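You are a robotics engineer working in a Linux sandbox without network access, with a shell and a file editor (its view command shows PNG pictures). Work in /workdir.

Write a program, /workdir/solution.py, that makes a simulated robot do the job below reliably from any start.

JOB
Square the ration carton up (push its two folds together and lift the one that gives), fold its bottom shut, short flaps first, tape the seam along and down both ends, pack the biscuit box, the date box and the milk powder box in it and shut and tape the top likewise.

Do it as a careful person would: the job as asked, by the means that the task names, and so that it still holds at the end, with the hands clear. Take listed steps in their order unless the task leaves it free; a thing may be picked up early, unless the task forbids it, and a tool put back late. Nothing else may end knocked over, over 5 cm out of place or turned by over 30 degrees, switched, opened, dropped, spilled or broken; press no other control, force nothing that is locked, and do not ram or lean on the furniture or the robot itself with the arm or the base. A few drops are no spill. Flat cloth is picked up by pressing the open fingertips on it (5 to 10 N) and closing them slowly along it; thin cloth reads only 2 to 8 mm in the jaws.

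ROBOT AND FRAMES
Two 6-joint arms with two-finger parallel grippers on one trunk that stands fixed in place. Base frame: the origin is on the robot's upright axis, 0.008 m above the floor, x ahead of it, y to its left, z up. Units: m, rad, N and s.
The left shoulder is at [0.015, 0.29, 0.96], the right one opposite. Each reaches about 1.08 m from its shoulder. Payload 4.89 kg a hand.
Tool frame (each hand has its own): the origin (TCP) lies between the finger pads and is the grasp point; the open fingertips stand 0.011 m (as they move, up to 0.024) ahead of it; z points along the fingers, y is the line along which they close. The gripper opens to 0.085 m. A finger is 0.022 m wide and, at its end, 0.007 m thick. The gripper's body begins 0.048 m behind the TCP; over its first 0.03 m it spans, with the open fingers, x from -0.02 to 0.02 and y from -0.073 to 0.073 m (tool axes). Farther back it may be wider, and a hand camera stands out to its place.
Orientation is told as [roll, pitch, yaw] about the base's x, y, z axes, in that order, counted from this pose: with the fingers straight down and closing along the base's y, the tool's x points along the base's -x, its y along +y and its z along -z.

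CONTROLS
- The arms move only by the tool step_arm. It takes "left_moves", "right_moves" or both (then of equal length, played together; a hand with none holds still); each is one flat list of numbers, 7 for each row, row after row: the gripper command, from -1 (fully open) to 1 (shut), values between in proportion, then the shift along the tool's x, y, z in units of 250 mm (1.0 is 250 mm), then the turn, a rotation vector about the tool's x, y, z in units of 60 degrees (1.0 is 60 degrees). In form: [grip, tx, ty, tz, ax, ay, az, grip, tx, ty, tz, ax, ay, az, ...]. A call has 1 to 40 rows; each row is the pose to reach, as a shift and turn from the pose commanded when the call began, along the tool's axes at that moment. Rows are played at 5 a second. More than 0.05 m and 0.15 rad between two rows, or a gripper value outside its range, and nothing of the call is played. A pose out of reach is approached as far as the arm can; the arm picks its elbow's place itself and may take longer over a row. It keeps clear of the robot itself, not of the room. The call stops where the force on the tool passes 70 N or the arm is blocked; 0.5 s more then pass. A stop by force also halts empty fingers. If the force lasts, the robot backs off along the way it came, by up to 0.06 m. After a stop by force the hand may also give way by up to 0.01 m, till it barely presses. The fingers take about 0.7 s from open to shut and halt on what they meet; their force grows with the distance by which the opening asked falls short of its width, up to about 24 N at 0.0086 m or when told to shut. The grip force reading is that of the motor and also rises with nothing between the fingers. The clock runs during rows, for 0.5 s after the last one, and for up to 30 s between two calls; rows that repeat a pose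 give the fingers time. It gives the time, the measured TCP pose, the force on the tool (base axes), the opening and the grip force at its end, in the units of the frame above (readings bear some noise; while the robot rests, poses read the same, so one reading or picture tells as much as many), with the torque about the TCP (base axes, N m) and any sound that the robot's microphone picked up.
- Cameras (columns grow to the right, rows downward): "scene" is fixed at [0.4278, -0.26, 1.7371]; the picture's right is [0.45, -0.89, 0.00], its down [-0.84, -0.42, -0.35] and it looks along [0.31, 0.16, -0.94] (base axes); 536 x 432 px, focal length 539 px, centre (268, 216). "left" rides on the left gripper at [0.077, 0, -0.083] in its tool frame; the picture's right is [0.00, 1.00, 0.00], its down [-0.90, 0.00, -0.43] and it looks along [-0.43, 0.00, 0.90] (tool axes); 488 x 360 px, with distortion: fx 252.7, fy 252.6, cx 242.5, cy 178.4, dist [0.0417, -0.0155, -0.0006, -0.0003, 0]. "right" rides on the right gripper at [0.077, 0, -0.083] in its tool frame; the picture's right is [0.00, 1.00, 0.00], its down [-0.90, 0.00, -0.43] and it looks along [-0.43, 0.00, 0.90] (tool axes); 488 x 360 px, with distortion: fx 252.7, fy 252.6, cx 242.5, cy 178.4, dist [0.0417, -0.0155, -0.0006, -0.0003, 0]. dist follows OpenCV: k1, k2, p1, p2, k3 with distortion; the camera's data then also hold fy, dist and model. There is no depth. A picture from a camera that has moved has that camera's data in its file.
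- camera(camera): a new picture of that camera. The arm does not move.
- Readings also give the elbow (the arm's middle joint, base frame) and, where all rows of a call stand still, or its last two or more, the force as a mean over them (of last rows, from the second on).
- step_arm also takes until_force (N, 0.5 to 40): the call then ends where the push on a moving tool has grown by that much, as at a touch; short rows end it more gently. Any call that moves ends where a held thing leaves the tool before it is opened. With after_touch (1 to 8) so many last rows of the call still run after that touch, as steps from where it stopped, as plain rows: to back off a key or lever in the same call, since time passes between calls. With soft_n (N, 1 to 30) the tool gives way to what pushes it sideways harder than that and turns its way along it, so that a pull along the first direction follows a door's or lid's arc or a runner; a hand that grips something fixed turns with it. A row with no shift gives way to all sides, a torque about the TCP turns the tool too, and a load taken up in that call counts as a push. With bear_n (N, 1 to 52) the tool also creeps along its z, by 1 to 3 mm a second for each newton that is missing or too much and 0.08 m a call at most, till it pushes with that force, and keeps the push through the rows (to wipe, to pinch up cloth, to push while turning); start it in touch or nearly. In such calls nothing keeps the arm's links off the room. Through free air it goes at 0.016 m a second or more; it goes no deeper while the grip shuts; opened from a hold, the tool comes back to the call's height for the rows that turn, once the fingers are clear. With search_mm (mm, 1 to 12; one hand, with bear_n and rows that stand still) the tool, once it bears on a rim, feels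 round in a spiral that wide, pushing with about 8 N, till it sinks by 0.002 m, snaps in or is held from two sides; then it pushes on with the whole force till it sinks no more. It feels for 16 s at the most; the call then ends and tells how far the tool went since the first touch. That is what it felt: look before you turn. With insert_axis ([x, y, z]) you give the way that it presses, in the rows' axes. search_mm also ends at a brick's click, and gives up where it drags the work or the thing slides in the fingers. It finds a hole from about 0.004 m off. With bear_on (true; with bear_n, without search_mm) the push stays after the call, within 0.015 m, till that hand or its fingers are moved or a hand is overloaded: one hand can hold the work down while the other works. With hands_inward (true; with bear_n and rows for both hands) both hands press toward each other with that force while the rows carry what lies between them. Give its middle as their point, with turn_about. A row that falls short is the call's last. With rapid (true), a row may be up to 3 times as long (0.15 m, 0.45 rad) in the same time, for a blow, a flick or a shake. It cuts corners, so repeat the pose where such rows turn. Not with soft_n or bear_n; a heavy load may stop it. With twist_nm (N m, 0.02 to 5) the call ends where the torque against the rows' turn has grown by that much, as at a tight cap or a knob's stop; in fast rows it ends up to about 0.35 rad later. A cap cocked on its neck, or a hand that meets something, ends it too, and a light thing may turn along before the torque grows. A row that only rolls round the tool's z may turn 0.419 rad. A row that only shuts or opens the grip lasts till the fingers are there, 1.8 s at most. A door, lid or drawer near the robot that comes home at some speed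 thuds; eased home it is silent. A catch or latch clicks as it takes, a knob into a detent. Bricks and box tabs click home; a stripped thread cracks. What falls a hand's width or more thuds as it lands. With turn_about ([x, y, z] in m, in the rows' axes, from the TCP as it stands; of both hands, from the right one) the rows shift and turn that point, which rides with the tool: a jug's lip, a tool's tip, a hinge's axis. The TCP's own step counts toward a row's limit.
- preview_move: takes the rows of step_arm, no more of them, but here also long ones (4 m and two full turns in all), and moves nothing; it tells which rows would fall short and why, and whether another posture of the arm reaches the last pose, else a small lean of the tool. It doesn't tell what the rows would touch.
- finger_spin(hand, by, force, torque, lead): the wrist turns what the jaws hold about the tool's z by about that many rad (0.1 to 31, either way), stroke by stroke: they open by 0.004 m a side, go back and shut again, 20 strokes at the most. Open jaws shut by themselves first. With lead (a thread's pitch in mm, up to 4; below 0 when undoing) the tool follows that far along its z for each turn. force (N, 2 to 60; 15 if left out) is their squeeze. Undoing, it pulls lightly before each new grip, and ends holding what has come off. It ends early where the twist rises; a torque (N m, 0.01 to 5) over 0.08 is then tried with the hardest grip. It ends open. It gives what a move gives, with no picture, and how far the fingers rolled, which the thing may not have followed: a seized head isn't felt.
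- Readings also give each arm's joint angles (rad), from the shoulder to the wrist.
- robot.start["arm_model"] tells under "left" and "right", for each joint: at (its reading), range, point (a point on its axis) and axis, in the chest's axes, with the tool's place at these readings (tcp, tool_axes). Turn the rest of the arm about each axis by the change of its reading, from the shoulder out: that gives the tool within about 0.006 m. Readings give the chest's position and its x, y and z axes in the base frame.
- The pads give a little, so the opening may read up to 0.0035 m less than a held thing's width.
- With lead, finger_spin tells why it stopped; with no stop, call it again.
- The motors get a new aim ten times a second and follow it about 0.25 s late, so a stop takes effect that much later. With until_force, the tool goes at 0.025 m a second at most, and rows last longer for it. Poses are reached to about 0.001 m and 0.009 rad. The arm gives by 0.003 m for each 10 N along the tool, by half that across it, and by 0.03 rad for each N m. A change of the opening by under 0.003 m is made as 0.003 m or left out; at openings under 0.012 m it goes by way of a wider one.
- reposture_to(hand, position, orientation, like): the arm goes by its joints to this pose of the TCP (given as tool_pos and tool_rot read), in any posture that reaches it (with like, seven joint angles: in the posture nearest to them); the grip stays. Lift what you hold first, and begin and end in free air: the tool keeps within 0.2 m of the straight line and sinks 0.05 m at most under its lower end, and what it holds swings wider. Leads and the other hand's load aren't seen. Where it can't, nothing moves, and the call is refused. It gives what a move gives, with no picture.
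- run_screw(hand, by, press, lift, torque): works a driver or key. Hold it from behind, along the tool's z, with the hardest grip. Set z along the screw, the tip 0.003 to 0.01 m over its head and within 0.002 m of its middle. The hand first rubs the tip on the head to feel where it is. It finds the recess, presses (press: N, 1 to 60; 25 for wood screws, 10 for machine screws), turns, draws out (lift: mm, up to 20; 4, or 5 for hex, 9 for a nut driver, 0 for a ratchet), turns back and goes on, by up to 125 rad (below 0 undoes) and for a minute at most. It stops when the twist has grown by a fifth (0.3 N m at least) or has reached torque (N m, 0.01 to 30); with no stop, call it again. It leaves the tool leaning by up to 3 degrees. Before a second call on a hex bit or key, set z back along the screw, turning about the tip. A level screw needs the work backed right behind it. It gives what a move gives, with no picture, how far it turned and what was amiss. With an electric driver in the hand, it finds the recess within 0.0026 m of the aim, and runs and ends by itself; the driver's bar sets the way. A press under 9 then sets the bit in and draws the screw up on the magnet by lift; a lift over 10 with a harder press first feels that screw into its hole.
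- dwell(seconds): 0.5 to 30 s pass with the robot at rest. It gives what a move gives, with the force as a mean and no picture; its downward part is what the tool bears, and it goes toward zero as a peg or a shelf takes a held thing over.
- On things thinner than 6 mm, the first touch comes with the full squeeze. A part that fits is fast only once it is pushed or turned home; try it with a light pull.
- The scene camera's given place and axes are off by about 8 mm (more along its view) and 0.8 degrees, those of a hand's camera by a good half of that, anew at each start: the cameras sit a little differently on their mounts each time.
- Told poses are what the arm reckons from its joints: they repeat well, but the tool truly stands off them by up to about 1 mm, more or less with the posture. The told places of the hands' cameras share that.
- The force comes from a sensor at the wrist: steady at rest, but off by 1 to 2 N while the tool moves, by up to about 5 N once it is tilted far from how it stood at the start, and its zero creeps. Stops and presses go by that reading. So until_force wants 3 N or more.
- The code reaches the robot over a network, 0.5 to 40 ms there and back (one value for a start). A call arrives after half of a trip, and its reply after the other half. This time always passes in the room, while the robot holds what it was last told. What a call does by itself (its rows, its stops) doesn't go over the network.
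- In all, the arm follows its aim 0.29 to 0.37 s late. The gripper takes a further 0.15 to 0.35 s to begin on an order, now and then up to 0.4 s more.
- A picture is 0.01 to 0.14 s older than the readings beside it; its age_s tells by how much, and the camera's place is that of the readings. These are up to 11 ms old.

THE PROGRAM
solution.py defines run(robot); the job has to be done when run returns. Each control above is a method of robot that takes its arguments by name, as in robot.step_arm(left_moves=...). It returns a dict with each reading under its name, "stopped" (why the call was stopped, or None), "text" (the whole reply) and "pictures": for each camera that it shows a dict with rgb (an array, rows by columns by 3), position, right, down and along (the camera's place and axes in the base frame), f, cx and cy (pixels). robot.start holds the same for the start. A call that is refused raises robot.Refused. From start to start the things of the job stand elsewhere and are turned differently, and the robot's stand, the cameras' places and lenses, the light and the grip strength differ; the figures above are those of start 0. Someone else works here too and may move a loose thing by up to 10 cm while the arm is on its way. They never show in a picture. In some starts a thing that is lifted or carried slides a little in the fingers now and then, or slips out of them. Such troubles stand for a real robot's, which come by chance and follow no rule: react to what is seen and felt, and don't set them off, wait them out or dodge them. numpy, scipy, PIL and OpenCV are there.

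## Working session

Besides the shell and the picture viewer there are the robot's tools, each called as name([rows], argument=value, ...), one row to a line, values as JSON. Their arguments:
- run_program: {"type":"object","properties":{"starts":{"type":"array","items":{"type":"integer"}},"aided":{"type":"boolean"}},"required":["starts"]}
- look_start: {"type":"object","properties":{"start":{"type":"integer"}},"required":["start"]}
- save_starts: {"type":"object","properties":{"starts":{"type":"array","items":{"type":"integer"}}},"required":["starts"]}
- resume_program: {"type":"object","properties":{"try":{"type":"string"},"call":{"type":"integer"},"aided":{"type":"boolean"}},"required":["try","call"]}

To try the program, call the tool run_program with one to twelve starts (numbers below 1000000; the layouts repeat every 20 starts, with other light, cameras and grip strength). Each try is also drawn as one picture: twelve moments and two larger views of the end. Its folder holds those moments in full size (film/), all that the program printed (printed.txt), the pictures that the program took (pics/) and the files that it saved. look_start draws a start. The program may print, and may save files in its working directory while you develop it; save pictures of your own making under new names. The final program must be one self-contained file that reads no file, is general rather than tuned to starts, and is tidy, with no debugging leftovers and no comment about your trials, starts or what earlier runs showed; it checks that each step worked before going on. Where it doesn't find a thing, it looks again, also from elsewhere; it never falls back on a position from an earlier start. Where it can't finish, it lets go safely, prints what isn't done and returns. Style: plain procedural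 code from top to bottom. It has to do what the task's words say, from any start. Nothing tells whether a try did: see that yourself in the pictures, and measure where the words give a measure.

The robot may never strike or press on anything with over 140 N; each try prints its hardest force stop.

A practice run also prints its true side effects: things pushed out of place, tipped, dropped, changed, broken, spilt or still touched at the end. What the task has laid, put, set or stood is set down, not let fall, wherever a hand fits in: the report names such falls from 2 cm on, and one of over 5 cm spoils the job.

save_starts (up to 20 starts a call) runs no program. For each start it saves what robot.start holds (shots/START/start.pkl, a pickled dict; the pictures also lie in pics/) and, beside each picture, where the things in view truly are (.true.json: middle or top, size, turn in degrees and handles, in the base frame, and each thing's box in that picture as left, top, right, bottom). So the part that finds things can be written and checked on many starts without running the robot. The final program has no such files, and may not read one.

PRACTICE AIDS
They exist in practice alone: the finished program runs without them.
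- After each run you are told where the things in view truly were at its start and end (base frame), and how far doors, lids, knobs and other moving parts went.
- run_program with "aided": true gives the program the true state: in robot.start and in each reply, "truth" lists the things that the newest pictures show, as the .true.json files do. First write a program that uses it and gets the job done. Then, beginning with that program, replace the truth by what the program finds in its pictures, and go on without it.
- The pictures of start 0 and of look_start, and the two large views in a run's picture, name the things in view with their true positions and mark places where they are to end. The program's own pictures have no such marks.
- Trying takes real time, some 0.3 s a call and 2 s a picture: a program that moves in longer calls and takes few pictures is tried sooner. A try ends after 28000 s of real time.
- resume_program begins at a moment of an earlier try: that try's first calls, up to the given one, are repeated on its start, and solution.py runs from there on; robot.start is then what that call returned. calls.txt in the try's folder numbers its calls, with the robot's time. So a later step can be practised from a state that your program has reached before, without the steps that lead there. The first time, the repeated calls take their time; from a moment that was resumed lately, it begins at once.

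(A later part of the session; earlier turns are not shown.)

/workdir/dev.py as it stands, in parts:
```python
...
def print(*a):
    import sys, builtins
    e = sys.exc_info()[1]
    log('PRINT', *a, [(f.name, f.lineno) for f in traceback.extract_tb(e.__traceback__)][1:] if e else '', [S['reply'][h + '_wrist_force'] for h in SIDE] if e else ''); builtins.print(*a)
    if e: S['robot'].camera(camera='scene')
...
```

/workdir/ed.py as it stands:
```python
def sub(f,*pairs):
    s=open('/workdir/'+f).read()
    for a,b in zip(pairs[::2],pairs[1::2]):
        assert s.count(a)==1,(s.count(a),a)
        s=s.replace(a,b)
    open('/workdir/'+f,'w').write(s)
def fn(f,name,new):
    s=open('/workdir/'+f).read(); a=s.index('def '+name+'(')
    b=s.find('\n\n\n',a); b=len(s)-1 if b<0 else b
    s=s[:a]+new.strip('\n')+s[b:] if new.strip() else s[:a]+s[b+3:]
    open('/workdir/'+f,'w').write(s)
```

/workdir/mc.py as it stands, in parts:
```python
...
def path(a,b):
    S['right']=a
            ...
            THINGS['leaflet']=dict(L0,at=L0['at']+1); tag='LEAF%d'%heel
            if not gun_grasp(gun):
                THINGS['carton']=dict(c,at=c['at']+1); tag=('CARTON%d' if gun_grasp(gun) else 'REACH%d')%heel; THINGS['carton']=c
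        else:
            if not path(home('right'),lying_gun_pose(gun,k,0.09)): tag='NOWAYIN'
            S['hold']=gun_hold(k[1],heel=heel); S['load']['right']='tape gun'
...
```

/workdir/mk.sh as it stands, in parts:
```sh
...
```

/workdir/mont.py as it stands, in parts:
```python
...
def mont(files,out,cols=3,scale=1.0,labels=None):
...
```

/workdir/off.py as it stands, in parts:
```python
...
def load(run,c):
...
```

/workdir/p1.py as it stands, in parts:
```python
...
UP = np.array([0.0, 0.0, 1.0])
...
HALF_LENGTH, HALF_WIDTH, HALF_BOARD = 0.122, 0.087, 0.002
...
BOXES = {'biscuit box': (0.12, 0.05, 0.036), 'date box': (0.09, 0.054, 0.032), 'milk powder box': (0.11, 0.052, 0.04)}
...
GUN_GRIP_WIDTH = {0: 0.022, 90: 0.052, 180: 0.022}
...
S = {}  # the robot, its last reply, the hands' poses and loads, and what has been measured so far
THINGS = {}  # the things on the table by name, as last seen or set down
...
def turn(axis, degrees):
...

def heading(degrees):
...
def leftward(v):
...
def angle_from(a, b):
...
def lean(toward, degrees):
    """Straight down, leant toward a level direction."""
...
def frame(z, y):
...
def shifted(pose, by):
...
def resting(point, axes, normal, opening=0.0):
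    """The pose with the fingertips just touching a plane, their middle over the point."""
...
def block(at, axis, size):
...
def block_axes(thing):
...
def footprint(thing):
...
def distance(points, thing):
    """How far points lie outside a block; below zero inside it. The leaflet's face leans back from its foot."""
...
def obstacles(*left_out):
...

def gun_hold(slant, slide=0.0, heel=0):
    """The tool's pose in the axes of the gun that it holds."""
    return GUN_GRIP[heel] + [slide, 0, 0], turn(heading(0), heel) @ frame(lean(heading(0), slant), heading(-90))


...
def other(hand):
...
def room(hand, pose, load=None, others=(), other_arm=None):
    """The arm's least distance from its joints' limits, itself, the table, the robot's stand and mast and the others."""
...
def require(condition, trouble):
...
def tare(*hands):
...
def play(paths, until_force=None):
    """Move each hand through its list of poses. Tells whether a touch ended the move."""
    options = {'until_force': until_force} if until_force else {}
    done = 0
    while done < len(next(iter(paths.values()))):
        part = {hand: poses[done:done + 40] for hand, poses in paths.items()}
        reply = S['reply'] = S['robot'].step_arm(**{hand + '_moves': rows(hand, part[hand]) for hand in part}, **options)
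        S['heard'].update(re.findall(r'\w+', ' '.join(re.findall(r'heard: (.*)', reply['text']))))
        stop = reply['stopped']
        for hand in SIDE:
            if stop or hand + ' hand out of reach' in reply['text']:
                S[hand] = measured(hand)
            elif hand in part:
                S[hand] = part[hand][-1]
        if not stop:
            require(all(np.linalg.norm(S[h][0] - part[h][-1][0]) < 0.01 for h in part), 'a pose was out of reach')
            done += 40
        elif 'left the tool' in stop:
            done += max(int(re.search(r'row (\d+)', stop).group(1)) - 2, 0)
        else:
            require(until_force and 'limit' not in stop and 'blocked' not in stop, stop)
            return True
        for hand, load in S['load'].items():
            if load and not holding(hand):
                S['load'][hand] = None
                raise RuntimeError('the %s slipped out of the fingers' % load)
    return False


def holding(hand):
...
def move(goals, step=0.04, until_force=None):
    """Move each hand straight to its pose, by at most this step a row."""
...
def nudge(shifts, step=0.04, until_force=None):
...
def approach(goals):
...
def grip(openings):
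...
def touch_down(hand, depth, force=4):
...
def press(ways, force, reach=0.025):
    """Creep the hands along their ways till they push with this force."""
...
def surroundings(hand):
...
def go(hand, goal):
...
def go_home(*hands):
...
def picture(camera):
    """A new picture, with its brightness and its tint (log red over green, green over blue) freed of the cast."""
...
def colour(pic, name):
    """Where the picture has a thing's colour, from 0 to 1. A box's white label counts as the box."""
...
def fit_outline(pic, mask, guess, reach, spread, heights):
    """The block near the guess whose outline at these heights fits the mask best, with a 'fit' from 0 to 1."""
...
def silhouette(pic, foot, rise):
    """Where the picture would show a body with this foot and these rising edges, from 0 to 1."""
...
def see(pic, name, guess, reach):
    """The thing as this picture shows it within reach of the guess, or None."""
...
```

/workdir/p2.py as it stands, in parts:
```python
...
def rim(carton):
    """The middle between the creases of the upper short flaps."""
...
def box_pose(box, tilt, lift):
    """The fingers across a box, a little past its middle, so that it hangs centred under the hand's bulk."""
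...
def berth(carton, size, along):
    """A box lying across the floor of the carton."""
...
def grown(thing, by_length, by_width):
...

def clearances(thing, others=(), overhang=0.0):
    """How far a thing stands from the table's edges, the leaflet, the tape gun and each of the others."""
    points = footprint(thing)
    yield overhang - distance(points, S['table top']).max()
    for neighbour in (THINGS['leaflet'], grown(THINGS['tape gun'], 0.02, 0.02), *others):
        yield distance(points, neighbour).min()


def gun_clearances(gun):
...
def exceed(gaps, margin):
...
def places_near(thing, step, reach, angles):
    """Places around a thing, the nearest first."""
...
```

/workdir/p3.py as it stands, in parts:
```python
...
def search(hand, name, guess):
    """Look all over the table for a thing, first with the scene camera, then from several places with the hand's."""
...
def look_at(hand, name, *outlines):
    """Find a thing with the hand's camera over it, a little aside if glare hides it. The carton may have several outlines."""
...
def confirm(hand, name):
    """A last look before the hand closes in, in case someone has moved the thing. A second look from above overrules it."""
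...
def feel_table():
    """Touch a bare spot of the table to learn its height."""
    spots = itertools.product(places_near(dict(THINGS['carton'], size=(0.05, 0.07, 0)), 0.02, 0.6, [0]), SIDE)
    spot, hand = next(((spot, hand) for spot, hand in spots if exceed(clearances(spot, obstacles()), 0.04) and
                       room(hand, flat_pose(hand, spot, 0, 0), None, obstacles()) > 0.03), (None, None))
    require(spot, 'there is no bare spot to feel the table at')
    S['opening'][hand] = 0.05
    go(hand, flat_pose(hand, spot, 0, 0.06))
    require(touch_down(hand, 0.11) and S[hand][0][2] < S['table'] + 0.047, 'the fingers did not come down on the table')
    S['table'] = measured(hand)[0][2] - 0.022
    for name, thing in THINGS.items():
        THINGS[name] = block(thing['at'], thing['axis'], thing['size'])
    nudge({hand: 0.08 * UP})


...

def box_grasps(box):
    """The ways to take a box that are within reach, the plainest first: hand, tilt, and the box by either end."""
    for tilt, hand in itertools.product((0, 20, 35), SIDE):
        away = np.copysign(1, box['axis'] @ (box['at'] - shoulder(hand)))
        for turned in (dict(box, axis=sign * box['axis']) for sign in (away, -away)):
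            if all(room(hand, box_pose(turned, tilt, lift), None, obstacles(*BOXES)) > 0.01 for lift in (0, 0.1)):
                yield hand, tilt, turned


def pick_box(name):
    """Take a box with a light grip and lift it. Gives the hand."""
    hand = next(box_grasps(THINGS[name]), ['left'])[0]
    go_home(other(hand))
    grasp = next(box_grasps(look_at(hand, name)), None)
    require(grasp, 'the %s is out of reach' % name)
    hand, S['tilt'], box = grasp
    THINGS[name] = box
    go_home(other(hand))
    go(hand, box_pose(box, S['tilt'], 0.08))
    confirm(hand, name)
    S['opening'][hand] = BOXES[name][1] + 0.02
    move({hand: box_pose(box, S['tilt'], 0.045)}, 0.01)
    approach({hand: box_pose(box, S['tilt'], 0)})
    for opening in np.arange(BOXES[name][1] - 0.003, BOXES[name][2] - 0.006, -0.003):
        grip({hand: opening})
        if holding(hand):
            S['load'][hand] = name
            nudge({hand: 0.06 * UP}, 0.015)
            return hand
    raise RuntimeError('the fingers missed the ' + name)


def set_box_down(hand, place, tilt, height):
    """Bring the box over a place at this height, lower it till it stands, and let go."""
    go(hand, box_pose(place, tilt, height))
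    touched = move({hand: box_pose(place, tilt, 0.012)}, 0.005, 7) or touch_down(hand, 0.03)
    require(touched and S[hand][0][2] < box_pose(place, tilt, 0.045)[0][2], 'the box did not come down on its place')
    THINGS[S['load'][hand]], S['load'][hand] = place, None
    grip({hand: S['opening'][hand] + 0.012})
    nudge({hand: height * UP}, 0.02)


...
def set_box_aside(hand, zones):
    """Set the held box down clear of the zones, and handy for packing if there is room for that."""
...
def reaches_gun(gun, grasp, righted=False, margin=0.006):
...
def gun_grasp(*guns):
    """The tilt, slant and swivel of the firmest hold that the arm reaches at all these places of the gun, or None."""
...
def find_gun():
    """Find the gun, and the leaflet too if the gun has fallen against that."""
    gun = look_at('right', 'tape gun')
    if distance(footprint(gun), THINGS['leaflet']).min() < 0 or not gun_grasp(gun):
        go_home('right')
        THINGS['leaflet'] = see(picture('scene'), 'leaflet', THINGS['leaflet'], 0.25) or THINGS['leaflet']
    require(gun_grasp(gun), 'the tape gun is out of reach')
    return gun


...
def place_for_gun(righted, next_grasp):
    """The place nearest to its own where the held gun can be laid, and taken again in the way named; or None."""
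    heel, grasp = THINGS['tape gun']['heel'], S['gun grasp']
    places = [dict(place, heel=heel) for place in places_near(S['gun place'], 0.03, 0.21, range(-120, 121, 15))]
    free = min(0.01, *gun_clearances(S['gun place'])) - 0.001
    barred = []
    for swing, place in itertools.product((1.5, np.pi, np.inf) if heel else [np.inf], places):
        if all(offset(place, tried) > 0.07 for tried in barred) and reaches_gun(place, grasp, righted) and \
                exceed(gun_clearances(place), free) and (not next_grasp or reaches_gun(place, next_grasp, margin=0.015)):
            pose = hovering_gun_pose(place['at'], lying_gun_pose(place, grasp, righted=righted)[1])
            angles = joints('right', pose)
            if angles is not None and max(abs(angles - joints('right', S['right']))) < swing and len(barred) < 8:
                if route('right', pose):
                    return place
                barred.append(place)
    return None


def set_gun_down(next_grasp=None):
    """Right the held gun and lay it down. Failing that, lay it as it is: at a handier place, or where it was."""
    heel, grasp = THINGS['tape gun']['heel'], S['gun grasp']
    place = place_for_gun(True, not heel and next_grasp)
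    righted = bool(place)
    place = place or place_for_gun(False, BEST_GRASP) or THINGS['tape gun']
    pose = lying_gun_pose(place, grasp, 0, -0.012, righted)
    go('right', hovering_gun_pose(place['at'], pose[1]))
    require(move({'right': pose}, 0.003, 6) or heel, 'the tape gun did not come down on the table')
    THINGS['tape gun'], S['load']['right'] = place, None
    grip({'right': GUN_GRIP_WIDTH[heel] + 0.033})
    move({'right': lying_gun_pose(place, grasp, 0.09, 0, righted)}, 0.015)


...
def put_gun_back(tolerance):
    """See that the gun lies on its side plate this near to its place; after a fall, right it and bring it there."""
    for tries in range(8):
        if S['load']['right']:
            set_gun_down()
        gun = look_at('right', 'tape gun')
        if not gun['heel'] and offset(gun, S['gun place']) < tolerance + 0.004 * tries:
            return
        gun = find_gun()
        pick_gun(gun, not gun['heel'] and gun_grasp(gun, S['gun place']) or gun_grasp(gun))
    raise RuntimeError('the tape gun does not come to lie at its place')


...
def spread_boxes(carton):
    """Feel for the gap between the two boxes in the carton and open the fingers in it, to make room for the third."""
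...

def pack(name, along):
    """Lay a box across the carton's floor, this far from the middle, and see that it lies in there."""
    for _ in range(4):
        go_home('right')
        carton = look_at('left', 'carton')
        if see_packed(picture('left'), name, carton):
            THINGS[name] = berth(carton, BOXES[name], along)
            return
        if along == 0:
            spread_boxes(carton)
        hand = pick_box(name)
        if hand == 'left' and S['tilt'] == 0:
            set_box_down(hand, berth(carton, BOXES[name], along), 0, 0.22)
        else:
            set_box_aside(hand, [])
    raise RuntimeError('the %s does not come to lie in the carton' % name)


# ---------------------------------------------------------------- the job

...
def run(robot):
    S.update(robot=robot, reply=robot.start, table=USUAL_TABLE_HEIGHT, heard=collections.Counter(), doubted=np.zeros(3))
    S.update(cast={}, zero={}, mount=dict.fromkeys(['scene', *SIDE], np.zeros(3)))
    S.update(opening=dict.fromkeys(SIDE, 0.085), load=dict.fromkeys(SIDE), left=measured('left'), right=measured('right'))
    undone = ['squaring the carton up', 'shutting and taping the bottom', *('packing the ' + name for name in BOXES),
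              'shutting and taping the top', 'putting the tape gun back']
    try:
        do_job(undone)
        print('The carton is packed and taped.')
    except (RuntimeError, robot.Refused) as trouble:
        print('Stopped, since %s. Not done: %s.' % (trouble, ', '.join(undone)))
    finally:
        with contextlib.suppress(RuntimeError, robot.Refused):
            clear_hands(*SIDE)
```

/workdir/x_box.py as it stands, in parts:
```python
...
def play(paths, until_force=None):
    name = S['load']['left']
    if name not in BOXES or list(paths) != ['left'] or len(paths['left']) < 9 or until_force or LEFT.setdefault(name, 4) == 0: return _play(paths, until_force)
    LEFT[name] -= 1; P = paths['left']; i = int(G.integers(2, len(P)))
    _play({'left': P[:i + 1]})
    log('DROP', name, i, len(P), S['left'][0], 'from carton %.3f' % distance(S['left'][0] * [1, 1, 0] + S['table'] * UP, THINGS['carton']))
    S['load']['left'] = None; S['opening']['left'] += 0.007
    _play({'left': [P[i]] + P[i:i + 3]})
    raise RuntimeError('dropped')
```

```bash
cd /workdir; cat > t28.py <<'E'
from off import *
res=collections.defaultdict(list)
cases=[('71.64',436,-1)]
for d in sorted(glob.glob('runs/06*')+glob.glob('runs/070*')+glob.glob('runs/056*')):
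    if not os.path.exists(d+'/log.txt'): continue
    log=open(d+'/log.txt').read()
    if 'step 17' not in log or 'step 14' not in log: continue
    r=d[5:8]+'.'+d.split('start')[1]
    cases+=[(r,re.search(r'step %d .*\n\s*(\d+) see carton'%step,log).group(1),k) for k,step in enumerate((14,15,16,17))]
for r,n,k in cases:
    pic,_=load(r,n)
    c=see(pic,'carton',THINGS['carton'],0.15)
    floor=silhouette(pic,c,0.06*UP)
    for j,name in enumerate(BOXES):
        for red in ((0.1,0.14,0.18) if j==0 else [0.14]):
            mask=colour({'tint':cv2.GaussianBlur(pic['tint'],(0,0),1)-floor[...,None]*[red,0]},name)
            for rest in ((0.008,0.187) if red==0.14 else [0.008]):
                f=fit_outline(pic,mask,dict(c,size=BOXES[name]),0.11 if rest<0.1 else 0.15,90,[rest,rest+BOXES[name][2]])
                res[name,red,rest,j<k and rest<0.1].append((round(float(f['fit']),2),r,k))
for k,v in sorted(res.items()):
    s=sorted(v); print(k,len(v),s[:4] if k[3] else s[-3:],s[len(s)//2][0])
E
time OMP_NUM_THREADS=1 python3 t28.py
```

```text
('biscuit box', 0.1, 0.008, False) 29 [(0.02, '064.44', 0), (0.04, '064.43', 0), (0.37, '71.64', -1)] 0.0
('biscuit box', 0.1, 0.008, True) 84 [(0.14, '064.46', 3), (0.25, '070.69', 2), (0.26, '066.54', 3), (0.32, '056.27', 1)] 0.55
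('biscuit box', 0.14, 0.008, False) 29 [(0.18, '064.51', 0), (0.21, '066.56', 0), (0.36, '71.64', -1)] 0.01
('biscuit box', 0.14, 0.008, True) 84 [(0.25, '070.69', 2), (0.26, '066.54', 3), (0.31, '064.46', 3), (0.32, '056.27', 1)] 0.54
('biscuit box', 0.14, 0.187, False) 113 [(0.36, '064.51', 1), (0.39, '064.42', 1), (0.82, '71.64', -1)] 0.23
('biscuit box', 0.18, 0.008, False) 29 [(0.36, '064.42', 0), (0.36, '71.64', -1), (0.65, '064.51', 0)] 0.06
('biscuit box', 0.18, 0.008, True) 84 [(0.25, '070.69', 2), (0.26, '066.54', 3), (0.29, '056.27', 1), (0.31, '064.46', 3)] 0.54
('date box', 0.14, 0.008, False) 57 [(0.0, '070.98', 0), (0.0, '070.98', 1), (0.0, '71.64', -1)] 0.0
('date box', 0.14, 0.008, True) 56 [(0.78, '070.41', 3), (0.8, '064.42', 3), (0.8, '066.50', 2), (0.8, '066.50', 3)] 0.82
('date box', 0.14, 0.187, False) 113 [(0.36, '066.52', 2), (0.36, '070.75', 2), (0.36, '070.98', 2)] 0.32
('milk powder box', 0.14, 0.008, False) 85 [(0.0, '070.98', 1), (0.0, '070.98', 2), (0.0, '71.64', -1)] 0.0
('milk powder box', 0.14, 0.008, True) 28 [(0.37, '064.42', 3), (0.4, '066.56', 3), (0.43, '064.53', 3), (0.47, '064.51', 3)] 0.79
('milk powder box', 0.14, 0.187, False) 113 [(0.32, '066.52', 3), (0.32, '066.54', 3), (0.32, '070.98', 3)] 0.17
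real	1m33.684s
user	1m33.193s
sys	0m0.472s
```

```bash
cd /workdir; cat > e.py <<'E'
from ed import *
fn('p1.py','see_packed','''
def see_in_carton(pic, name, carton):
    """A box that has been caught on top of the open carton's flaps or lies on its floor; or None."""
    def outline(mask, rest):
        box = fit_outline(pic, mask, dict(carton, size=BOXES[name]), 0.15, 90, [rest, rest + BOXES[name][2]])
        return dict(box, at=box['at'] + rest * UP)

    caught = outline(colour(pic, name), carton['size'][2])
    if caught['fit'] > 0.55:
        return caught
    a, b = cv2.split(cv2.GaussianBlur(pic['tint'], (0, 0), 1.5))
    reddened_yellow = (b > 0.42) & (b > 2 * abs(a))
    floor = silhouette(pic, carton, 0.04 * UP) > 0.5
    shown = (floor & (reddened_yellow if name == 'biscuit box' else colour(pic, name))).astype(np.uint8)
    if shown.sum() < 0.008 * floor.sum():
        return None
    return outline(cv2.fillConvexPoly(shown, cv2.convexHull(cv2.findNonZero(shown)), 1), 4 * HALF_BOARD)
''')
E
python3 e.py; cat > t28.py <<'E'
from off import *
res=collections.defaultdict(list)
cases=[('71.64',436,-1)]
for d in sorted(glob.glob('runs/06*')+glob.glob('runs/070*')+glob.glob('runs/056*')):
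    if not os.path.exists(d+'/log.txt'): continue
    log=open(d+'/log.txt').read()
    if 'step 17' not in log or 'step 14' not in log: continue
    r=d[5:8]+'.'+d.split('start')[1]
    cases+=[(r,re.search(r'step %d .*\n\s*(\d+) see carton'%step,log).group(1),k) for k,step in enumerate((14,15,16,17))]
for r,n,k in cases:
    pic,_=load(r,n)
    c=see(pic,'carton',THINGS['carton'],0.15)
    for j,name in enumerate(BOXES):
        if k not in (j,j+1,-1): continue
        f=see_in_carton(pic,name,c)
        res[name,k].append(f and (*((f['at']-c['at'])@block_axes(c)*1000).astype(int).tolist(),int(angle_from(leftward(c['axis']),f['axis'])+90)%180-90))
for k,v in sorted(res.items()): print(k,v)
E
time OMP_NUM_THREADS=1 python3 t28.py
```

```text
('biscuit box', -1) [(94, -67, 186, 74)]
('biscuit box', 0) [None, None, None, None, None, None, None, None, None, None, None, None, None, None, None, None, None, None, None, None, None, None, None, None, None, None, None, None]
('biscuit box', 1) [(-39, 4, 8, 2), (-43, 4, 8, 6), (-38, 2, 8, 1), (-39, 5, 8, -2), (-40, 5, 8, 2), (-36, 9, 8, 1), (-38, -1, 8, 3), (-6, 9, 8, 1), (-40, 3, 8, 3), (-36, 7, 8, 4), (-39, 6, 8, -1), (-31, 8, 8, -18), (-39, 14, 8, -1), (-38, 10, 8, -1), (-8, 1, 8, -2), (-34, 6, 8, -1), (-38, 6, 8, 2), (-34, -1, 8, 1), (-42, 6, 8, 1), (-40, 2, 8, -1), (-33, 13, 8, 2), (-33, 6, 8, -3), (-36, 2, 8, 1), (-41, 0, 8, -1), (-39, 3, 8, 3), (-36, 0, 8, 1), (-40, 8, 8, 1), (-35, 3, 8, 1)]
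('date box', -1) [None]
('date box', 1) [None, None, None, None, None, None, None, None, None, None, None, None, None, None, None, None, None, None, None, None, None, None, None, None, None, None, None, None]
('date box', 2) [(38, 6, 8, 2), (39, 8, 8, -2), (37, 13, 8, 2), (42, 9, 8, -3), (41, 9, 8, 1), (42, 6, 8, -1), (34, 7, 8, -5), (40, 7, 8, -3), (41, 6, 8, 1), (40, 9, 8, 1), (37, 4, 8, 1), (39, 9, 8, 1), (42, 10, 8, 2), (41, 8, 8, -1), (41, 9, 8, 1), (42, 9, 8, 2), (42, 8, 8, -1), (40, 7, 8, -1), (42, 5, 8, -2), (39, 5, 8, 2), (41, 10, 8, 1), (38, 9, 8, 2), (38, 8, 8, 1), (38, 11, 8, 0), (38, 7, 8, -1), (38, 9, 8, -1), (42, 12, 8, 0), (41, 5, 8, -1)]
('milk powder box', -1) [None]
('milk powder box', 2) [None, None, None, None, None, None, None, None, None, None, None, None, None, None, None, None, None, None, None, None, None, None, None, None, None, None, None, None]
('milk powder box', 3) [(1, 10, 8, -1), (-1, 9, 8, 1), (1, 7, 8, -1), (0, 9, 8, 2), (0, 11, 8, 2), (2, 9, 8, 1), (-1, 6, 8, 1), (0, 10, 8, 1), (-2, 7, 8, 1), (-1, 8, 8, 1), (1, 9, 8, 2), (-1, 8, 8, -1), (0, 8, 8, -1), (-1, 10, 8, 1), (1, 9, 8, 1), (-1, 9, 8, -1), (1, 10, 8, 2), (3, 7, 8, 0), (-1, 6, 8, 2), (0, 7, 8, 2), (-1, 7, 8, 0), (2, 9, 8, 1), (3, 8, 8, 0), (4, 10, 8, -1), (0, 9, 8, 1), (-1, 8, 8, -1), (0, 7, 8, 1), (2, 7, 8, 0)]
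real	0m36.244s
user	0m35.248s
sys	0m1.036s
```

```bash
cd /workdir; cat > e.py <<'E'
from ed import *
sub('p1.py','''    a, b = cv2.split(cv2.GaussianBlur(pic['tint'], (0, 0), 1.5))
    reddened_yellow = (b > 0.42) & (b > 2 * abs(a))
    floor = silhouette(pic, carton, 0.04 * UP) > 0.5
    shown = (floor & (reddened_yellow if name == 'biscuit box' else colour(pic, name))).astype(np.uint8)
    if shown.sum() < 0.008 * floor.sum():
''','''    floor = silhouette(pic, carton, 0.04 * UP) > 0.5
    shown = floor & colour(pic, name)
    if name == 'biscuit box':  # the brown walls redden it, so it is told by being yellower than the floor
        yellow = cv2.GaussianBlur(pic['tint'] @ [-1, 1], (0, 0), 1.5)
        lit = floor & (pic['light'] > np.percentile(pic['light'][floor], 40))
        shown[:] = lit & (yellow > np.median(yellow[lit]) + 0.14)
    if shown.sum() < 0.007 * floor.sum():
''')
E
python3 e.py; OMP_NUM_THREADS=1 python3 t28.py | grep biscuit
```

```text
('biscuit box', -1) [(94, -67, 186, 74)]
('biscuit box', 0) [None, None, None, None, None, None, None, None, None, None, None, None, None, None, None, None, None, None, None, None, None, None, None, None, None, None, None, None]
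('biscuit box', 1) [(-39, 5, 8, 1), (-43, 5, 8, 6), (-38, 3, 8, 1), (-39, 8, 8, -2), (-39, 6, 8, 3), (-35, 10, 8, 2), (-36, 1, 8, -1), (-8, 9, 8, 2), (-72, -27, 8, 87), (-11, 8, 8, 1), (-38, 6, 8, -1), (-38, 8, 8, -1), (-38, 13, 8, -1), (-38, 10, 8, -1), (-9, 1, 8, -1), (-36, 6, 8, -2), (-38, 6, 8, 1), (-25, 0, 8, -15), (-41, 6, 8, 1), (-40, 1, 8, -2), (-34, 14, 8, 2), (-36, 8, 8, -2), (-36, 3, 8, -1), (-47, -68, 8, -11), (-25, 0, 8, -20), (-36, 1, 8, 0), (-41, 8, 8, 1), (-36, 3, 8, 1)]
```

```bash
cd /workdir; cat > t27.py <<'E'
from off import *
ims=[];names=[]
ds=[d for d in sorted(glob.glob('runs/06*')+glob.glob('runs/070*')+glob.glob('runs/056*')) if os.path.exists(d+'/log.txt') and 'step 17' in open(d+'/log.txt').read() and 'step 14' in open(d+'/log.txt').read()]
for i in (7,8,9,14,17,23):
    d=ds[i]; log=open(d+'/log.txt').read()
    r=d[5:8]+'.'+d.split('start')[1]
    pic,_=load(r,re.search(r'step 15 .*\n\s*(\d+) see carton',log).group(1))
    c=see(pic,'carton',THINGS['carton'],0.15)
    floor = silhouette(pic, c, 0.04 * UP) > 0.5
    yellow = cv2.GaussianBlur(pic['tint'] @ [-1, 1], (0, 0), 1.5)
    lit = floor & (pic['light'] > np.percentile(pic['light'][floor], 40))
    shown = lit & (yellow > np.median(yellow[lit]) + 0.14)
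    im=(pic['rgb']*3.).clip(0,255).astype(np.uint8); im[shown]=(255,0,255)
    y,x=np.nonzero(floor); ims.append(Image.fromarray(im[y.min()-5:y.min()+110,x.min()-5:x.min()+150])); names.append(r)
mont(ims,'v/a.png',6,1.5,names)
E
OMP_NUM_THREADS=1 python3 t27.py
```

```text
(no output)
```

View /workdir/v/a.png

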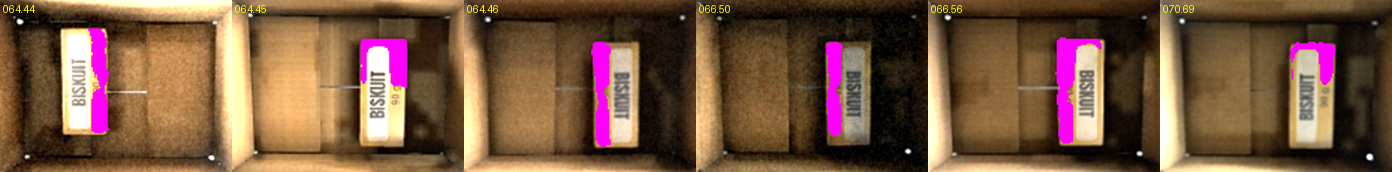

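```bash
cd /workdir; cat > t27.py <<'E'
from off import *
ds=[d for d in sorted(glob.glob('runs/06*')+glob.glob('runs/070*')+glob.glob('runs/056*')) if os.path.exists(d+'/log.txt') and 'step 17' in open(d+'/log.txt').read() and 'step 14' in open(d+'/log.txt').read()]
res=collections.defaultdict(list)
for d in ds:
  log=open(d+'/log.txt').read()
  r=d[5:8]+'.'+d.split('start')[1]
  for step in (14,15):
    pic,_=load(r,re.search(r'step %d .*\n\s*(\d+) see carton'%step,log).group(1))
    c=see(pic,'carton',THINGS['carton'],0.15)
    floor = silhouette(pic, c, 0.04 * UP) > 0.5
    lit = floor & (pic['light'] > np.median(pic['light'][floor]))
    for th in (0.12,0.15):
        odd = np.linalg.norm(pic['tint']-np.median(pic['tint'][lit],axis=0),axis=2)>th
        shown=cv2.morphologyEx((lit&odd).astype(np.uint8),cv2.MORPH_OPEN,np.ones((5,5),np.uint8))
        res['area',th,step].append(round(float(shown.sum()/floor.sum()),3))
        if step==15 and shown.any():
            f=fit_outline(pic,cv2.fillConvexPoly(shown, cv2.convexHull(cv2.findNonZero(shown)), 1),dict(c,size=BOXES['biscuit box']),0.15,90,[0.008,0.044])
            res['pose',th].append((*((f['at']-c['at'])@block_axes(c)*1000).astype(int).tolist()[:2],int(angle_from(leftward(c['axis']),f['axis'])+90)%180-90))
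for k,v in res.items(): print(k,(sorted(v)[:4],sorted(v)[-4:]) if k[0]=='area' else str(v).replace(' ',''))
E
OMP_NUM_THREADS=1 python3 t27.py
```

```text
('area', 0.12, 14) ([0.0, 0.0, 0.0, 0.0], [0.022, 0.022, 0.032, 0.034])
('area', 0.15, 14) ([0.0, 0.0, 0.0, 0.0], [0.003, 0.007, 0.01, 0.014])
('area', 0.12, 15) ([0.071, 0.085, 0.085, 0.088], [0.122, 0.122, 0.142, 0.142])
('pose', 0.12) [(-40,2,0),(-40,4,11),(-38,7,7),(-40,6,-3),(67,-47,80),(-36,14,3),(3,15,67),(-38,8,4),(-40,4,2),(-36,9,2),(-33,7,-2),(-37,10,1),(-39,9,1),(-35,8,-5),(-38,5,4),(-38,10,-1),(-38,7,1),(-32,6,3),(-38,6,-1),(-41,5,-1),(68,-49,77),(-34,8,-3),(-40,0,0),(-32,3,-9),(-3,42,-88),(-38,5,2),(-39,4,-11),(-38,4,1)]
('area', 0.15, 15) ([0.063, 0.069, 0.07, 0.072], [0.099, 0.105, 0.107, 0.12])
('pose', 0.15) [(-41,4,6),(-41,6,6),(-41,6,4),(-37,6,-11),(-36,5,4),(5,44,-83),(-40,0,6),(-37,7,5),(-39,3,1),(-37,9,2),(-36,6,2),(-37,10,0),(-36,12,-3),(-35,8,-5),(-39,5,4),(-39,9,-1),(-36,7,4),(-32,5,3),(-41,8,0),(-41,6,1),(9,45,-88),(-32,8,6),(-34,2,-7),(-37,1,-12),(-37,4,3),(-38,4,2),(-38,5,-7),(-38,5,-1)]
```

```bash
cd /workdir; python3 - <<'E'
s=open('t27.py').read()
a=s.index("    for th in"); b=s.index("        res['area'")
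s=s[:a]+'''    for th in (0.12,0.15):
        odd = np.linalg.norm(cv2.GaussianBlur(pic['tint'],(0,0),0.7)-np.median(pic['tint'][lit],axis=0),axis=2)>th
        m=cv2.morphologyEx(cv2.medianBlur((lit&odd).astype(np.uint8),5),cv2.MORPH_CLOSE,np.ones((5,5),np.uint8))
        cs=cv2.findContours(m, cv2.RETR_EXTERNAL, cv2.CHAIN_APPROX_SIMPLE)[0]
        shown=cv2.fillConvexPoly(0*m,cv2.convexHull(max(cs,key=cv2.contourArea)),1) if cs else m
        for k in cs: cv2.fillConvexPoly(m,cv2.convexHull(k),1)
        f=fit_outline(pic,m,dict(c,size=BOXES['biscuit box']),0.15,90,[0.008,0.044])
        res['area','fit',th,step].append(round(float(f['fit']),2))
        if step==15: res['pose all',th].append((*((f['at']-c['at'])@block_axes(c)*1000).astype(int).tolist()[:2],int(angle_from(leftward(c['axis']),f['axis'])+90)%180-90))
'''+s[b:].replace("if step==15 and shown.any()","if 0")
open('t27.py','w').write(s)
E
OMP_NUM_THREADS=1 python3 t27.py
```

```text
('area', 'fit', 0.12, 14) ([0.0, 0.01, 0.02, 0.03], [0.27, 0.33, 0.37, 0.38])
('area', 0.12, 14) ([0.0, 0.002, 0.002, 0.003], [0.022, 0.063, 0.068, 0.071])
('area', 'fit', 0.15, 14) ([0.0, 0.0, 0.0, 0.0], [0.13, 0.15, 0.18, 0.21])
('area', 0.15, 14) ([0.0, 0.0, 0.001, 0.001], [0.012, 0.02, 0.023, 0.036])
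('area', 'fit', 0.12, 15) ([0.63, 0.63, 0.7, 0.76], [0.82, 0.83, 0.83, 0.83])
('pose all', 0.12) [(-39,5,1),(-42,4,4),(-41,5,2),(-40,7,1),(-39,6,2),(-34,10,2),(-35,-1,-6),(-36,8,3),(-39,5,2),(-37,9,2),(-40,6,1),(-39,9,-3),(-39,11,0),(-39,9,-1),(-38,5,4),(-38,8,-1),(-39,7,2),(-36,4,2),(-40,7,0),(-41,5,-1),(-34,14,2),(-35,8,-3),(-37,5,2),(-42,3,4),(-40,4,3),(-40,4,1),(-41,10,0),(-38,5,2)]
('area', 0.12, 15) ([0.112, 0.12, 0.121, 0.122], [0.141, 0.142, 0.147, 0.192])
('area', 'fit', 0.15, 15) ([0.6, 0.61, 0.62, 0.63], [0.82, 0.82, 0.82, 0.82])
('pose all', 0.15) [(-40,5,2),(-42,4,4),(-41,5,2),(-39,6,1),(-39,7,3),(-33,12,-1),(-39,-1,6),(-36,8,6),(-38,3,6),(-36,8,2),(-39,5,-1),(-39,9,1),(-40,12,-1),(-39,9,-2),(-38,5,3),(-38,10,-1),(-39,6,0),(-34,4,1),(-42,6,1),(-41,5,-1),(-34,14,2),(-35,8,-3),(-34,3,-4),(-41,1,6),(-38,3,2),(-40,4,-1),(-40,10,-1),(-38,5,1)]
('area', 0.15, 15) ([0.104, 0.105, 0.106, 0.113], [0.138, 0.138, 0.143, 0.178])
```

```bash
cd /workdir; cat > e.py <<'E'
from ed import *
fn('p1.py','colour','''
def filled(mask):
    """The mask with its holes and bays filled, so that a box's label counts as the box."""
    mask = cv2.morphologyEx(mask.astype(np.uint8), cv2.MORPH_CLOSE, np.ones((5, 5), np.uint8))
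    for contour in cv2.findContours(mask, cv2.RETR_EXTERNAL, cv2.CHAIN_APPROX_SIMPLE)[0]:
        cv2.fillConvexPoly(mask, cv2.convexHull(contour), 1)
    return mask


def colour(pic, name):
    """Where the picture has a thing's colour, from 0 to 1."""
    a, b = pic['tint'][..., 0], pic['tint'][..., 1]
    if name == 'carton':
        return np.clip((a + b - 0.16) / 0.2, 0, 1) * ((b < 2.8 * a) & (b > 0.6 * a))
    if name == 'tape gun':
        return (a > 0.25) & (b < 0.45 * a)
    return filled({'biscuit box': (b > 0.42) & (b > 3 * abs(a)), 'date box': (a < -0.15) & (b > 0.1),
                   'milk powder box': (a < -0.12) & (b < -0.2) & (b < 0.45 * a - 0.1)}[name])
''')
fn('p1.py','see_in_carton','''
def see_in_carton(pic, name, carton):
    """A box that has been caught on top of the open carton's flaps or lies on its floor; or None."""
    floor = silhouette(pic, carton, 0.04 * UP) > 0.5
    inside = floor & colour(pic, name)
    if name == 'biscuit box':  # the brown walls redden it; as the first box in, it is told by being unlike the floor
        lit = floor & (pic['light'] > np.median(pic['light'][floor]))
        unlike = np.linalg.norm(cv2.GaussianBlur(pic['tint'], (0, 0), 0.7) - np.median(pic['tint'][lit], axis=0), axis=2)
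        inside = filled(cv2.medianBlur((lit & (unlike > 0.15)).astype(np.uint8), 5))
    for mask, rest, least_fit in ((colour(pic, name), carton['size'][2], 0.55), (inside, 4 * HALF_BOARD, 0.33)):
        box = fit_outline(pic, mask, dict(carton, size=BOXES[name]), 0.15, 90, [rest, rest + BOXES[name][2]])
        if box['fit'] > least_fit:
            return dict(box, at=box['at'] + rest * UP)
    return None
''')
sub('p1.py','''def gun_hold(''','''def in_carton(thing):
    return thing['at'][2] > S['table'] + HALF_BOARD


def neighbours(thing, *left_out):
    """The obstacles around a thing. For a box in the carton, the four walls count instead of the carton's bulk."""
    if not in_carton(thing):
        return obstacles(*left_out)
    carton = THINGS['carton']
    shifts = [block_axes(carton) @ (heading(angle) * np.add(carton['size'], 0.006)) for angle in range(0, 360, 90)]
    return obstacles('carton', *left_out) + [dict(carton, at=carton['at'] + shift) for shift in shifts]


def gun_hold(''',
'''                S['load'][hand] = None
                raise''','''                S['load'][hand], S['retakes'][load] = None, 4
                raise''')
fn('p2.py','gun_clearances','''
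def gaps_around(thing, others):
    points = footprint(thing)
    return np.array([-distance(points, S['table top']).max(), *(distance(points, neighbour).min() for neighbour in others)])
''')
fn('p2.py','clearances','''
def clearances(thing, others=(), overhang=0.0):
    """How far a thing stands from the table's edges, the leaflet, the tape gun and each of the others."""
    points = footprint(thing)
    yield overhang - distance(points, S['table top']).max()
    for neighbour in (THINGS['leaflet'], grown(THINGS['tape gun'], 0.02, 0.02), *others):
        yield distance(points, neighbour).min()
''')
sub('p3.py',"*gun_clearances(S['gun place']))","*gaps_around(S['gun place'], obstacles()))",
"exceed(gun_clearances(place), free) and (not next_grasp or","exceed(gaps_around(place, obstacles()), free) and (not next_grasp or",
"None, obstacles(*BOXES)) > 0.01 for lift in (0, 0.1)):\n                yield","None, neighbours(box, *BOXES)) > 0.01 for lift in (0, 0.1)):\n                yield",
'''def box_grasps(box):''','''def plan_drag(hand, name, graspable):
    """A pose with the fingertips on a thing, and the shortest free shift that takes it where it can be gripped; or None."""
    thing = THINGS[name]
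    others, other_arm = neighbours(thing, name), surroundings(hand)[2]
    spots = [thing['at'] + block_axes(thing) @ [x, y, thing['size'][2]] for y in (0, 0.015, -0.015) for x in (0, 0.03, -0.03)]
    ways = [turn(UP, angle) @ THINGS['carton']['axis'] for angle in range(0, 360, 30)]
    poses = [resting(spot, frame(lean(way, tilt), leftward(way)), UP)
             for spot, tilt, way in itertools.product(spots, (0, 20, -20, 40, -40), ways)]
    poses = [pose for pose in poses if all(room(hand, shifted(pose, up * UP), None, others, other_arm) > 0.01 for up in (0, 0.1))]
    least = np.minimum(gaps_around(thing, others), 0.005) - 0.002
    for place in places_near(thing, 0.01, 0.15, [0]):
        shift = (place['at'] - thing['at']) * [1, 1, 0]
        stations = [dict(thing, at=thing['at'] + share * shift) for share in (0.4, 0.8, 1)]
        if all(exceed(gaps_around(station, others) - least, 0) for station in stations) and all(map(graspable, stations[1:])):
            for pose in poses:
                if all(room(hand, shifted(pose, shift + up * UP), None, others, other_arm) > 0.01 for up in (0, 0.1)):
                    return pose, shift
    return None


def drag(hand, name, graspable):
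    """Slide a thing that has fallen where the hand cannot grip it, under the fingertips, if there is a way."""
    plan = plan_drag(hand, name, graspable)
    if plan:
        pose, shift = plan
        height = 0.2 if in_carton(THINGS[name]) else 0.06
        S['opening'][hand] = 0.015
        go(hand, shifted(pose, height * UP))
        tare(hand)
        if not move({hand: shifted(pose, 0.015 * UP)}, 0.005, 6):
            touch_down(hand, 0.03)
        press({hand: -UP}, 6 if name in BOXES else 14)
        nudge({hand: shift}, 0.005)
        nudge({hand: height * UP}, 0.02)
        THINGS[name] = dict(THINGS[name], at=THINGS[name]['at'] + shift)


def box_grasps(box):''',
"    THINGS[S['load'][hand]], S['load'][hand] = place, None\n    grip({hand: S['opening'][hand] + 0.012})\n",
"    let_go(hand, place, S['opening'][hand] + 0.012)\n",
"    THINGS['tape gun'], S['load']['right'] = place, None\n    grip({'right': GUN_GRIP_WIDTH[heel] + 0.033})\n",
"    let_go('right', place, GUN_GRIP_WIDTH[heel] + 0.033)\n",
"def plan_drag(",'''def let_go(hand, place, opening):
    name = S['load'][hand]
    THINGS[name], S['load'][hand], S['retakes'][name] = place, None, 0
    grip({hand: opening})


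def retake(name):
    """Whether to have another try at taking a thing up that has slipped, so as to set it down properly."""
    S['retakes'][name] -= 1
    return S['retakes'][name] >= 0


def plan_drag(''',
"    require(gun_grasp(gun), 'the tape gun is out of reach')\n",
'''    if not gun_grasp(gun):
        drag('right', 'tape gun', lambda moved: any(reaches_gun(moved, (0, slant, 0), margin=0.015) for slant in (48, 24, 0)))
        raise RuntimeError('the tape gun lay out of reach')
''',
"< tolerance + 0.004 * tries:","< tolerance + 0.004 * tries and not retake('tape gun'):",
"S.update(cast={}, zero={}, mount","S.update(cast={}, zero={}, retakes=collections.Counter(), mount")
fn('p3.py','pick_box','''
def pick_box(name):
    """Take a box from the table or out of the carton with a light grip and lift it. Gives the hand."""
    hand = next(box_grasps(THINGS[name]), ['left'])[0]
    go_home(other(hand))
    inside = in_carton(THINGS[name])
    grasp = next(box_grasps(THINGS[name] if inside else look_at(hand, name)), None)
    if not grasp:
        drag(hand, name, lambda moved: any(box_grasps(moved)))
        raise RuntimeError('the %s lay out of reach' % name)
    hand, S['tilt'], box = grasp
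    THINGS[name], height = box, 0.22 if inside else 0.08
    go_home(other(hand))
    go(hand, box_pose(box, S['tilt'], height))
    if not inside:
        confirm(hand, name)
    S['opening'][hand] = BOXES[name][1] + 0.02
    move({hand: box_pose(box, S['tilt'], height - 0.035)}, 0.01)
    approach({hand: box_pose(box, S['tilt'], 0)})
    for opening in np.arange(BOXES[name][1] - 0.003, BOXES[name][2] - 0.006, -0.003):
        grip({hand: opening})
        if holding(hand):
            S['load'][hand] = name
            nudge({hand: (height - 0.02) * UP}, 0.015)
            return hand
    raise RuntimeError('the fingers missed the ' + name)
''')
fn('p3.py','pack','''
def pack(name, along):
    """Lay a box across the carton's floor, this far from the middle, and see that it lies in there."""
    for _ in range(4):
        go_home('right')
        carton, box = look_at('left', 'carton'), THINGS[name]
        if in_carton(box) or S['retakes'][name]:
            box = THINGS[name] = see_in_carton(picture('left'), name, carton) or block(box['at'], box['axis'], box['size'])
        if in_carton(box) and box['at'][2] < rim(carton)[2] and not retake(name):
            return
        if along == 0 and not in_carton(box):
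            spread_boxes(carton)
        hand = pick_box(name)
        if hand == 'left' and S['tilt'] == 0:
            set_box_down(hand, berth(carton, BOXES[name], along), 0, 0.22)
        else:
            set_box_aside(hand, [])
    raise RuntimeError('the %s does not come to lie in the carton' % name)
''')
E
python3 e.py; cat >> dev.py <<'E'
_sic = see_in_carton
def see_in_carton(pic, name, c):
    f = _sic(pic, name, c); log('inside', name, f and ((f['at'] - c['at']) @ block_axes(c), round(angle_from(leftward(c['axis']), f['axis'])), round(float(f['fit']), 2))); return f
_plan_drag = plan_drag
def plan_drag(*a):
    t = time.time(); p = _plan_drag(*a); log('DRAG', a[:2], p and (p[0][0], p[0][1][:, 2], p[1]), 'cpu %.0f' % (time.time() - t)); return p
E
sed -i "s/S\['load'\]\['left'\] = None;/S['load']['left'] = None; S['retakes'][name] = 4;/; s/setdefault(name, 4)/setdefault(name, 3)/" x_box.py; EXTRA=x_box.py ./mk.sh 16 0 70.64 14
```

```text
runs/070_start64 resume at call 415
```

resume_program(try="070_start64", call=415)

```text
start 64: the program ran to its end; ended at 1525 s after 250 calls; force stops 0; side effects: ration milk was dropped, not set down; ration dates was dropped, not set down; date box was let fall 20 cm into its place; milk powder box was let fall 22 cm into its place; picture: runs/073_start64/film.png
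truly, at the start (base frame, m): biscuit box middle [0.472, 0.186, 0.75], turned 33.0 degrees; ration carton inside top [0.299, -0.043, 0.82], turned -84.0 degrees; date box middle [0.519, 0.054, 0.748], turned -174.0 degrees; milk powder box middle [0.625, 0.173, 0.752], turned -28.0 degrees; leaflet middle [0.779, -0.187, 0.864], turned -86.0 degrees; ration carton back top flap middle [0.454, -0.199, 0.743], turned to 0.0 degrees (shut 90.0, open 0.0); red tape gun middle [0.472, -0.533, 0.761], turned 16.0 degrees; ration carton back wall middle [0.36, -0.208, 0.743], turned to 178.0 degrees (shut 90.0, open 0.0); ration carton front top flap middle [0.437, -0.03, 0.733], turned to 0.0 degrees (shut 90.0, open 0.0)
truly, at the end (base frame, m): ration carton middle [0.445, -0.049, 0.784], turned 142.0 degrees; biscuit box middle [0.55, -0.03, 0.764], turned -120.0 degrees; ration carton inside top [0.498, 0.02, 0.74], turned 142.0 degrees; date box middle [0.431, 0.064, 0.755], turned 44.0 degrees; milk powder box middle [0.514, 0.039, 0.755], turned -119.0 degrees; red tape gun middle [0.47, -0.528, 0.761], turned 25.0 degrees
truly, parts that move: ration carton back top flap turns from 90 (shut) to 0 (open) degrees: 0 at the start, -1.8 to 1.4 on the way, -1.4 at the end; ration carton back wall turns from 90 (shut) to 0 (open) degrees: 178 at the start, 90.8 to 178 on the way, 90.8 at the end; ration carton front top flap turns from 90 (shut) to 0 (open) degrees: 0 at the start, -0.6 to 0 on the way, -0.5 at the end; ration carton left top flap turns from 90 (shut) to 0 (open) degrees: -0 at the start, -0 to -0 on the way, -0 at the end; ration carton right top flap turns from 90 (shut) to 0 (open) degrees: 0.3 at the start, -1 to 0.3 on the way, -1 at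 the end; ration carton left wall turns from 90 (shut) to 0 (open) degrees: 89.2 at the start, 89.2 to 89.2 on the way, 89.2 at the end; ration carton right wall turns from 90 (shut) to 0 (open) degrees: 89.2 at the start, 89.2 to 89.2 on the way, 89.2 at the end; ration carton back bottom flap turns from 90 (shut) to 0 (open) degrees: 90.1 at the start, 90 to 90.1 on the way, 90 at the end
Trying again, since dropped
Trying again, since dropped
Trying again, since dropped
Trying again, since dropped
Trying again, since dropped
Trying again, since the fingers met something on their way
Trying again, since dropped
Trying again, since the date box is nowhere to be seen
Trying again, since dropped
Trying again, since the fingers met something on their way
Trying again, since the fingers met something on their way
Trying again, since the fingers met something on their way
Trying again, since the fingers met something on their way
The carton is packed and taped.
```

```bash
cd /workdir; grep -E "DROP|DRAG|inside|PRINT|see [bdm]" runs/073_start64/log.txt | grep -v "since dropped" | sed 's/\[\[.*//; s/tilt None//' | cut -c1-130
```

```text
 422 see biscuit box [0.413 0.246]  33 h0.036 fit 0.82  
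 424 see biscuit box [0.412 0.248]  32 h0.036 fit 0.79  
 429 DROP biscuit box 16 32 [0.465 0.12  0.989] from carton -0.015
 436 inside biscuit box (array([ 0.095, -0.063,  0.187]), -101, 0.83)
 441 DROP biscuit box 8 14 [0.467 0.107 1.074] from carton -0.028
 448 inside biscuit box (array([ 0.004, -0.011,  0.008]), -156, 0.68)
 458 DROP biscuit box 11 14 [0.502 0.022 0.938] from carton -0.069
 465 inside biscuit box (array([ 0.003, -0.011,  0.008]), -160, 0.71)
 484 inside biscuit box (array([-0.043,  0.006,  0.008]), -180, 0.61)
 488 see date box [0.774 0.13 ]  6 h0.032 fit 0.83  
 490 see date box [0.77  0.131]  5 h0.032 fit 0.82  
 495 DROP date box 26 28 [0.457 0.006 0.983] from carton -0.071
 502 inside date box (array([0.038, 0.009, 0.008]), -170, 0.51)
 507 DROP date box 2 14 [0.461 0.003 0.806] from carton -0.070
 516 inside date box (array([0.035, 0.009, 0.008]), -170, 0.38)
 519 PRINT Trying again, since the fingers met something on their way [('pack', 1599), ('pick_box', 1105), ('approach', 322), ('re
 527 inside date box (array([0.032, 0.011, 0.008]), -174, 0.76)
 532 DROP date box 3 14 [0.455 0.014 0.82 ] from carton -0.068
 542 inside date box None
 544 see date box None  
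 546 see date box None  
 549 see date box None  
 551 see date box None  
 553 see date box [0.937 0.454]  -167 h0.032 fit 0.54  
 556 see date box None  
 559 see date box None  
 561 see date box None  
 564 see date box None  
 566 see date box None  
 569 see date box None  
 569 PRINT Trying again, since the date box is nowhere to be seen [('pack', 1599), ('pick_box', 1093), ('look_at', 935), ('search'
 575 inside date box (array([0.033, 0.01 , 0.008]), -176, 0.37)
 589 inside date box (array([0.037, 0.01 , 0.008]), -179, 0.83)
 601 see milk powder box [0.585 0.293]  -28 h0.040 fit 0.82  
 603 see milk powder box [0.587 0.293]  -29 h0.040 fit 0.57  
 608 DROP milk powder box 18 22 [0.497 0.034 0.991] from carton -0.069
 615 inside milk powder box (array([-0.004, -0.024,  0.008]), -171, 0.77)
 618 PRINT Trying again, since the fingers met something on their way [('pack', 1599), ('pick_box', 1105), ('approach', 322), ('re
 627 inside milk powder box (array([-0.002, -0.023,  0.008]), -172, 0.77)
 630 PRINT Trying again, since the fingers met something on their way [('pack', 1599), ('pick_box', 1105), ('approach', 322), ('re
 639 inside milk powder box (array([ 0.001, -0.023,  0.008]), -170, 0.77)
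 642 PRINT Trying again, since the fingers met something on their way [('pack', 1599), ('pick_box', 1105), ('approach', 322), ('re
 651 inside milk powder box (array([-0.003, -0.023,  0.008]), -172, 0.76)
 654 PRINT Trying again, since the fingers met something on their way [('pack', 1599), ('pick_box', 1105), ('approach', 322), ('re
 663 inside milk powder box (array([-0.001, -0.022,  0.008]), -172, 0.78)
 663 PRINT The carton is packed and taped.  
```

```bash
cd /workdir; cat > t27.py <<'E'
from off import *
ims=[];names=[]
for n in (516,542,575,589,615):
    pic,_=load('73.64',n); c=THINGS['carton']
    floor = silhouette(pic, c, 0.04 * UP) > 0.5
    im=(pic['rgb']*2.).clip(0,255).astype(np.uint8); a,b=pic['tint'][...,0],pic['tint'][...,1]
    print(n,np.percentile(a[floor],[1,2,3,4,5,6,10,50]),np.median(b[floor&(a<0)]))
    im[(a < -0.15) & (b > 0.1)]=(255,0,255)
    y,x=np.nonzero(floor); ims.append(Image.fromarray(im[y.min()-5:y.min()+110,x.min()-5:x.min()+150])); names.append(str(n))
mont(ims,'v/a.png',6,1.7,names)
for n in (520,619,631): load('73.64',n); c=THINGS['carton']; print((S['left'][0]-c['at'])@block_axes(c), S['left'][1][:,0]@block_axes(c))
E
OMP_NUM_THREADS=1 python3 t27.py
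```

```text
516 [-0.32  -0.249 -0.204 -0.181 -0.152 -0.115 -0.014  0.152] 0.0022172928
542 [-0.295 -0.232 -0.205 -0.178 -0.152 -0.12  -0.018  0.152] 0.0007007122
575 [-0.303 -0.244 -0.208 -0.183 -0.154 -0.119 -0.019  0.153] -0.0015010834
589 [-0.82  -0.698 -0.585 -0.433 -0.356 -0.269 -0.011  0.15 ] 0.3318082
615 [-0.874 -0.64  -0.594 -0.548 -0.502 -0.449 -0.286  0.113] -0.035802603
[0.033 0.019 0.034] [ 0.175 -0.985  0.005]
[-0.002 -0.034  0.106] [-0.155  0.988 -0.004]
[-0.001 -0.031  0.067] [-0.149  0.989  0.002]
```

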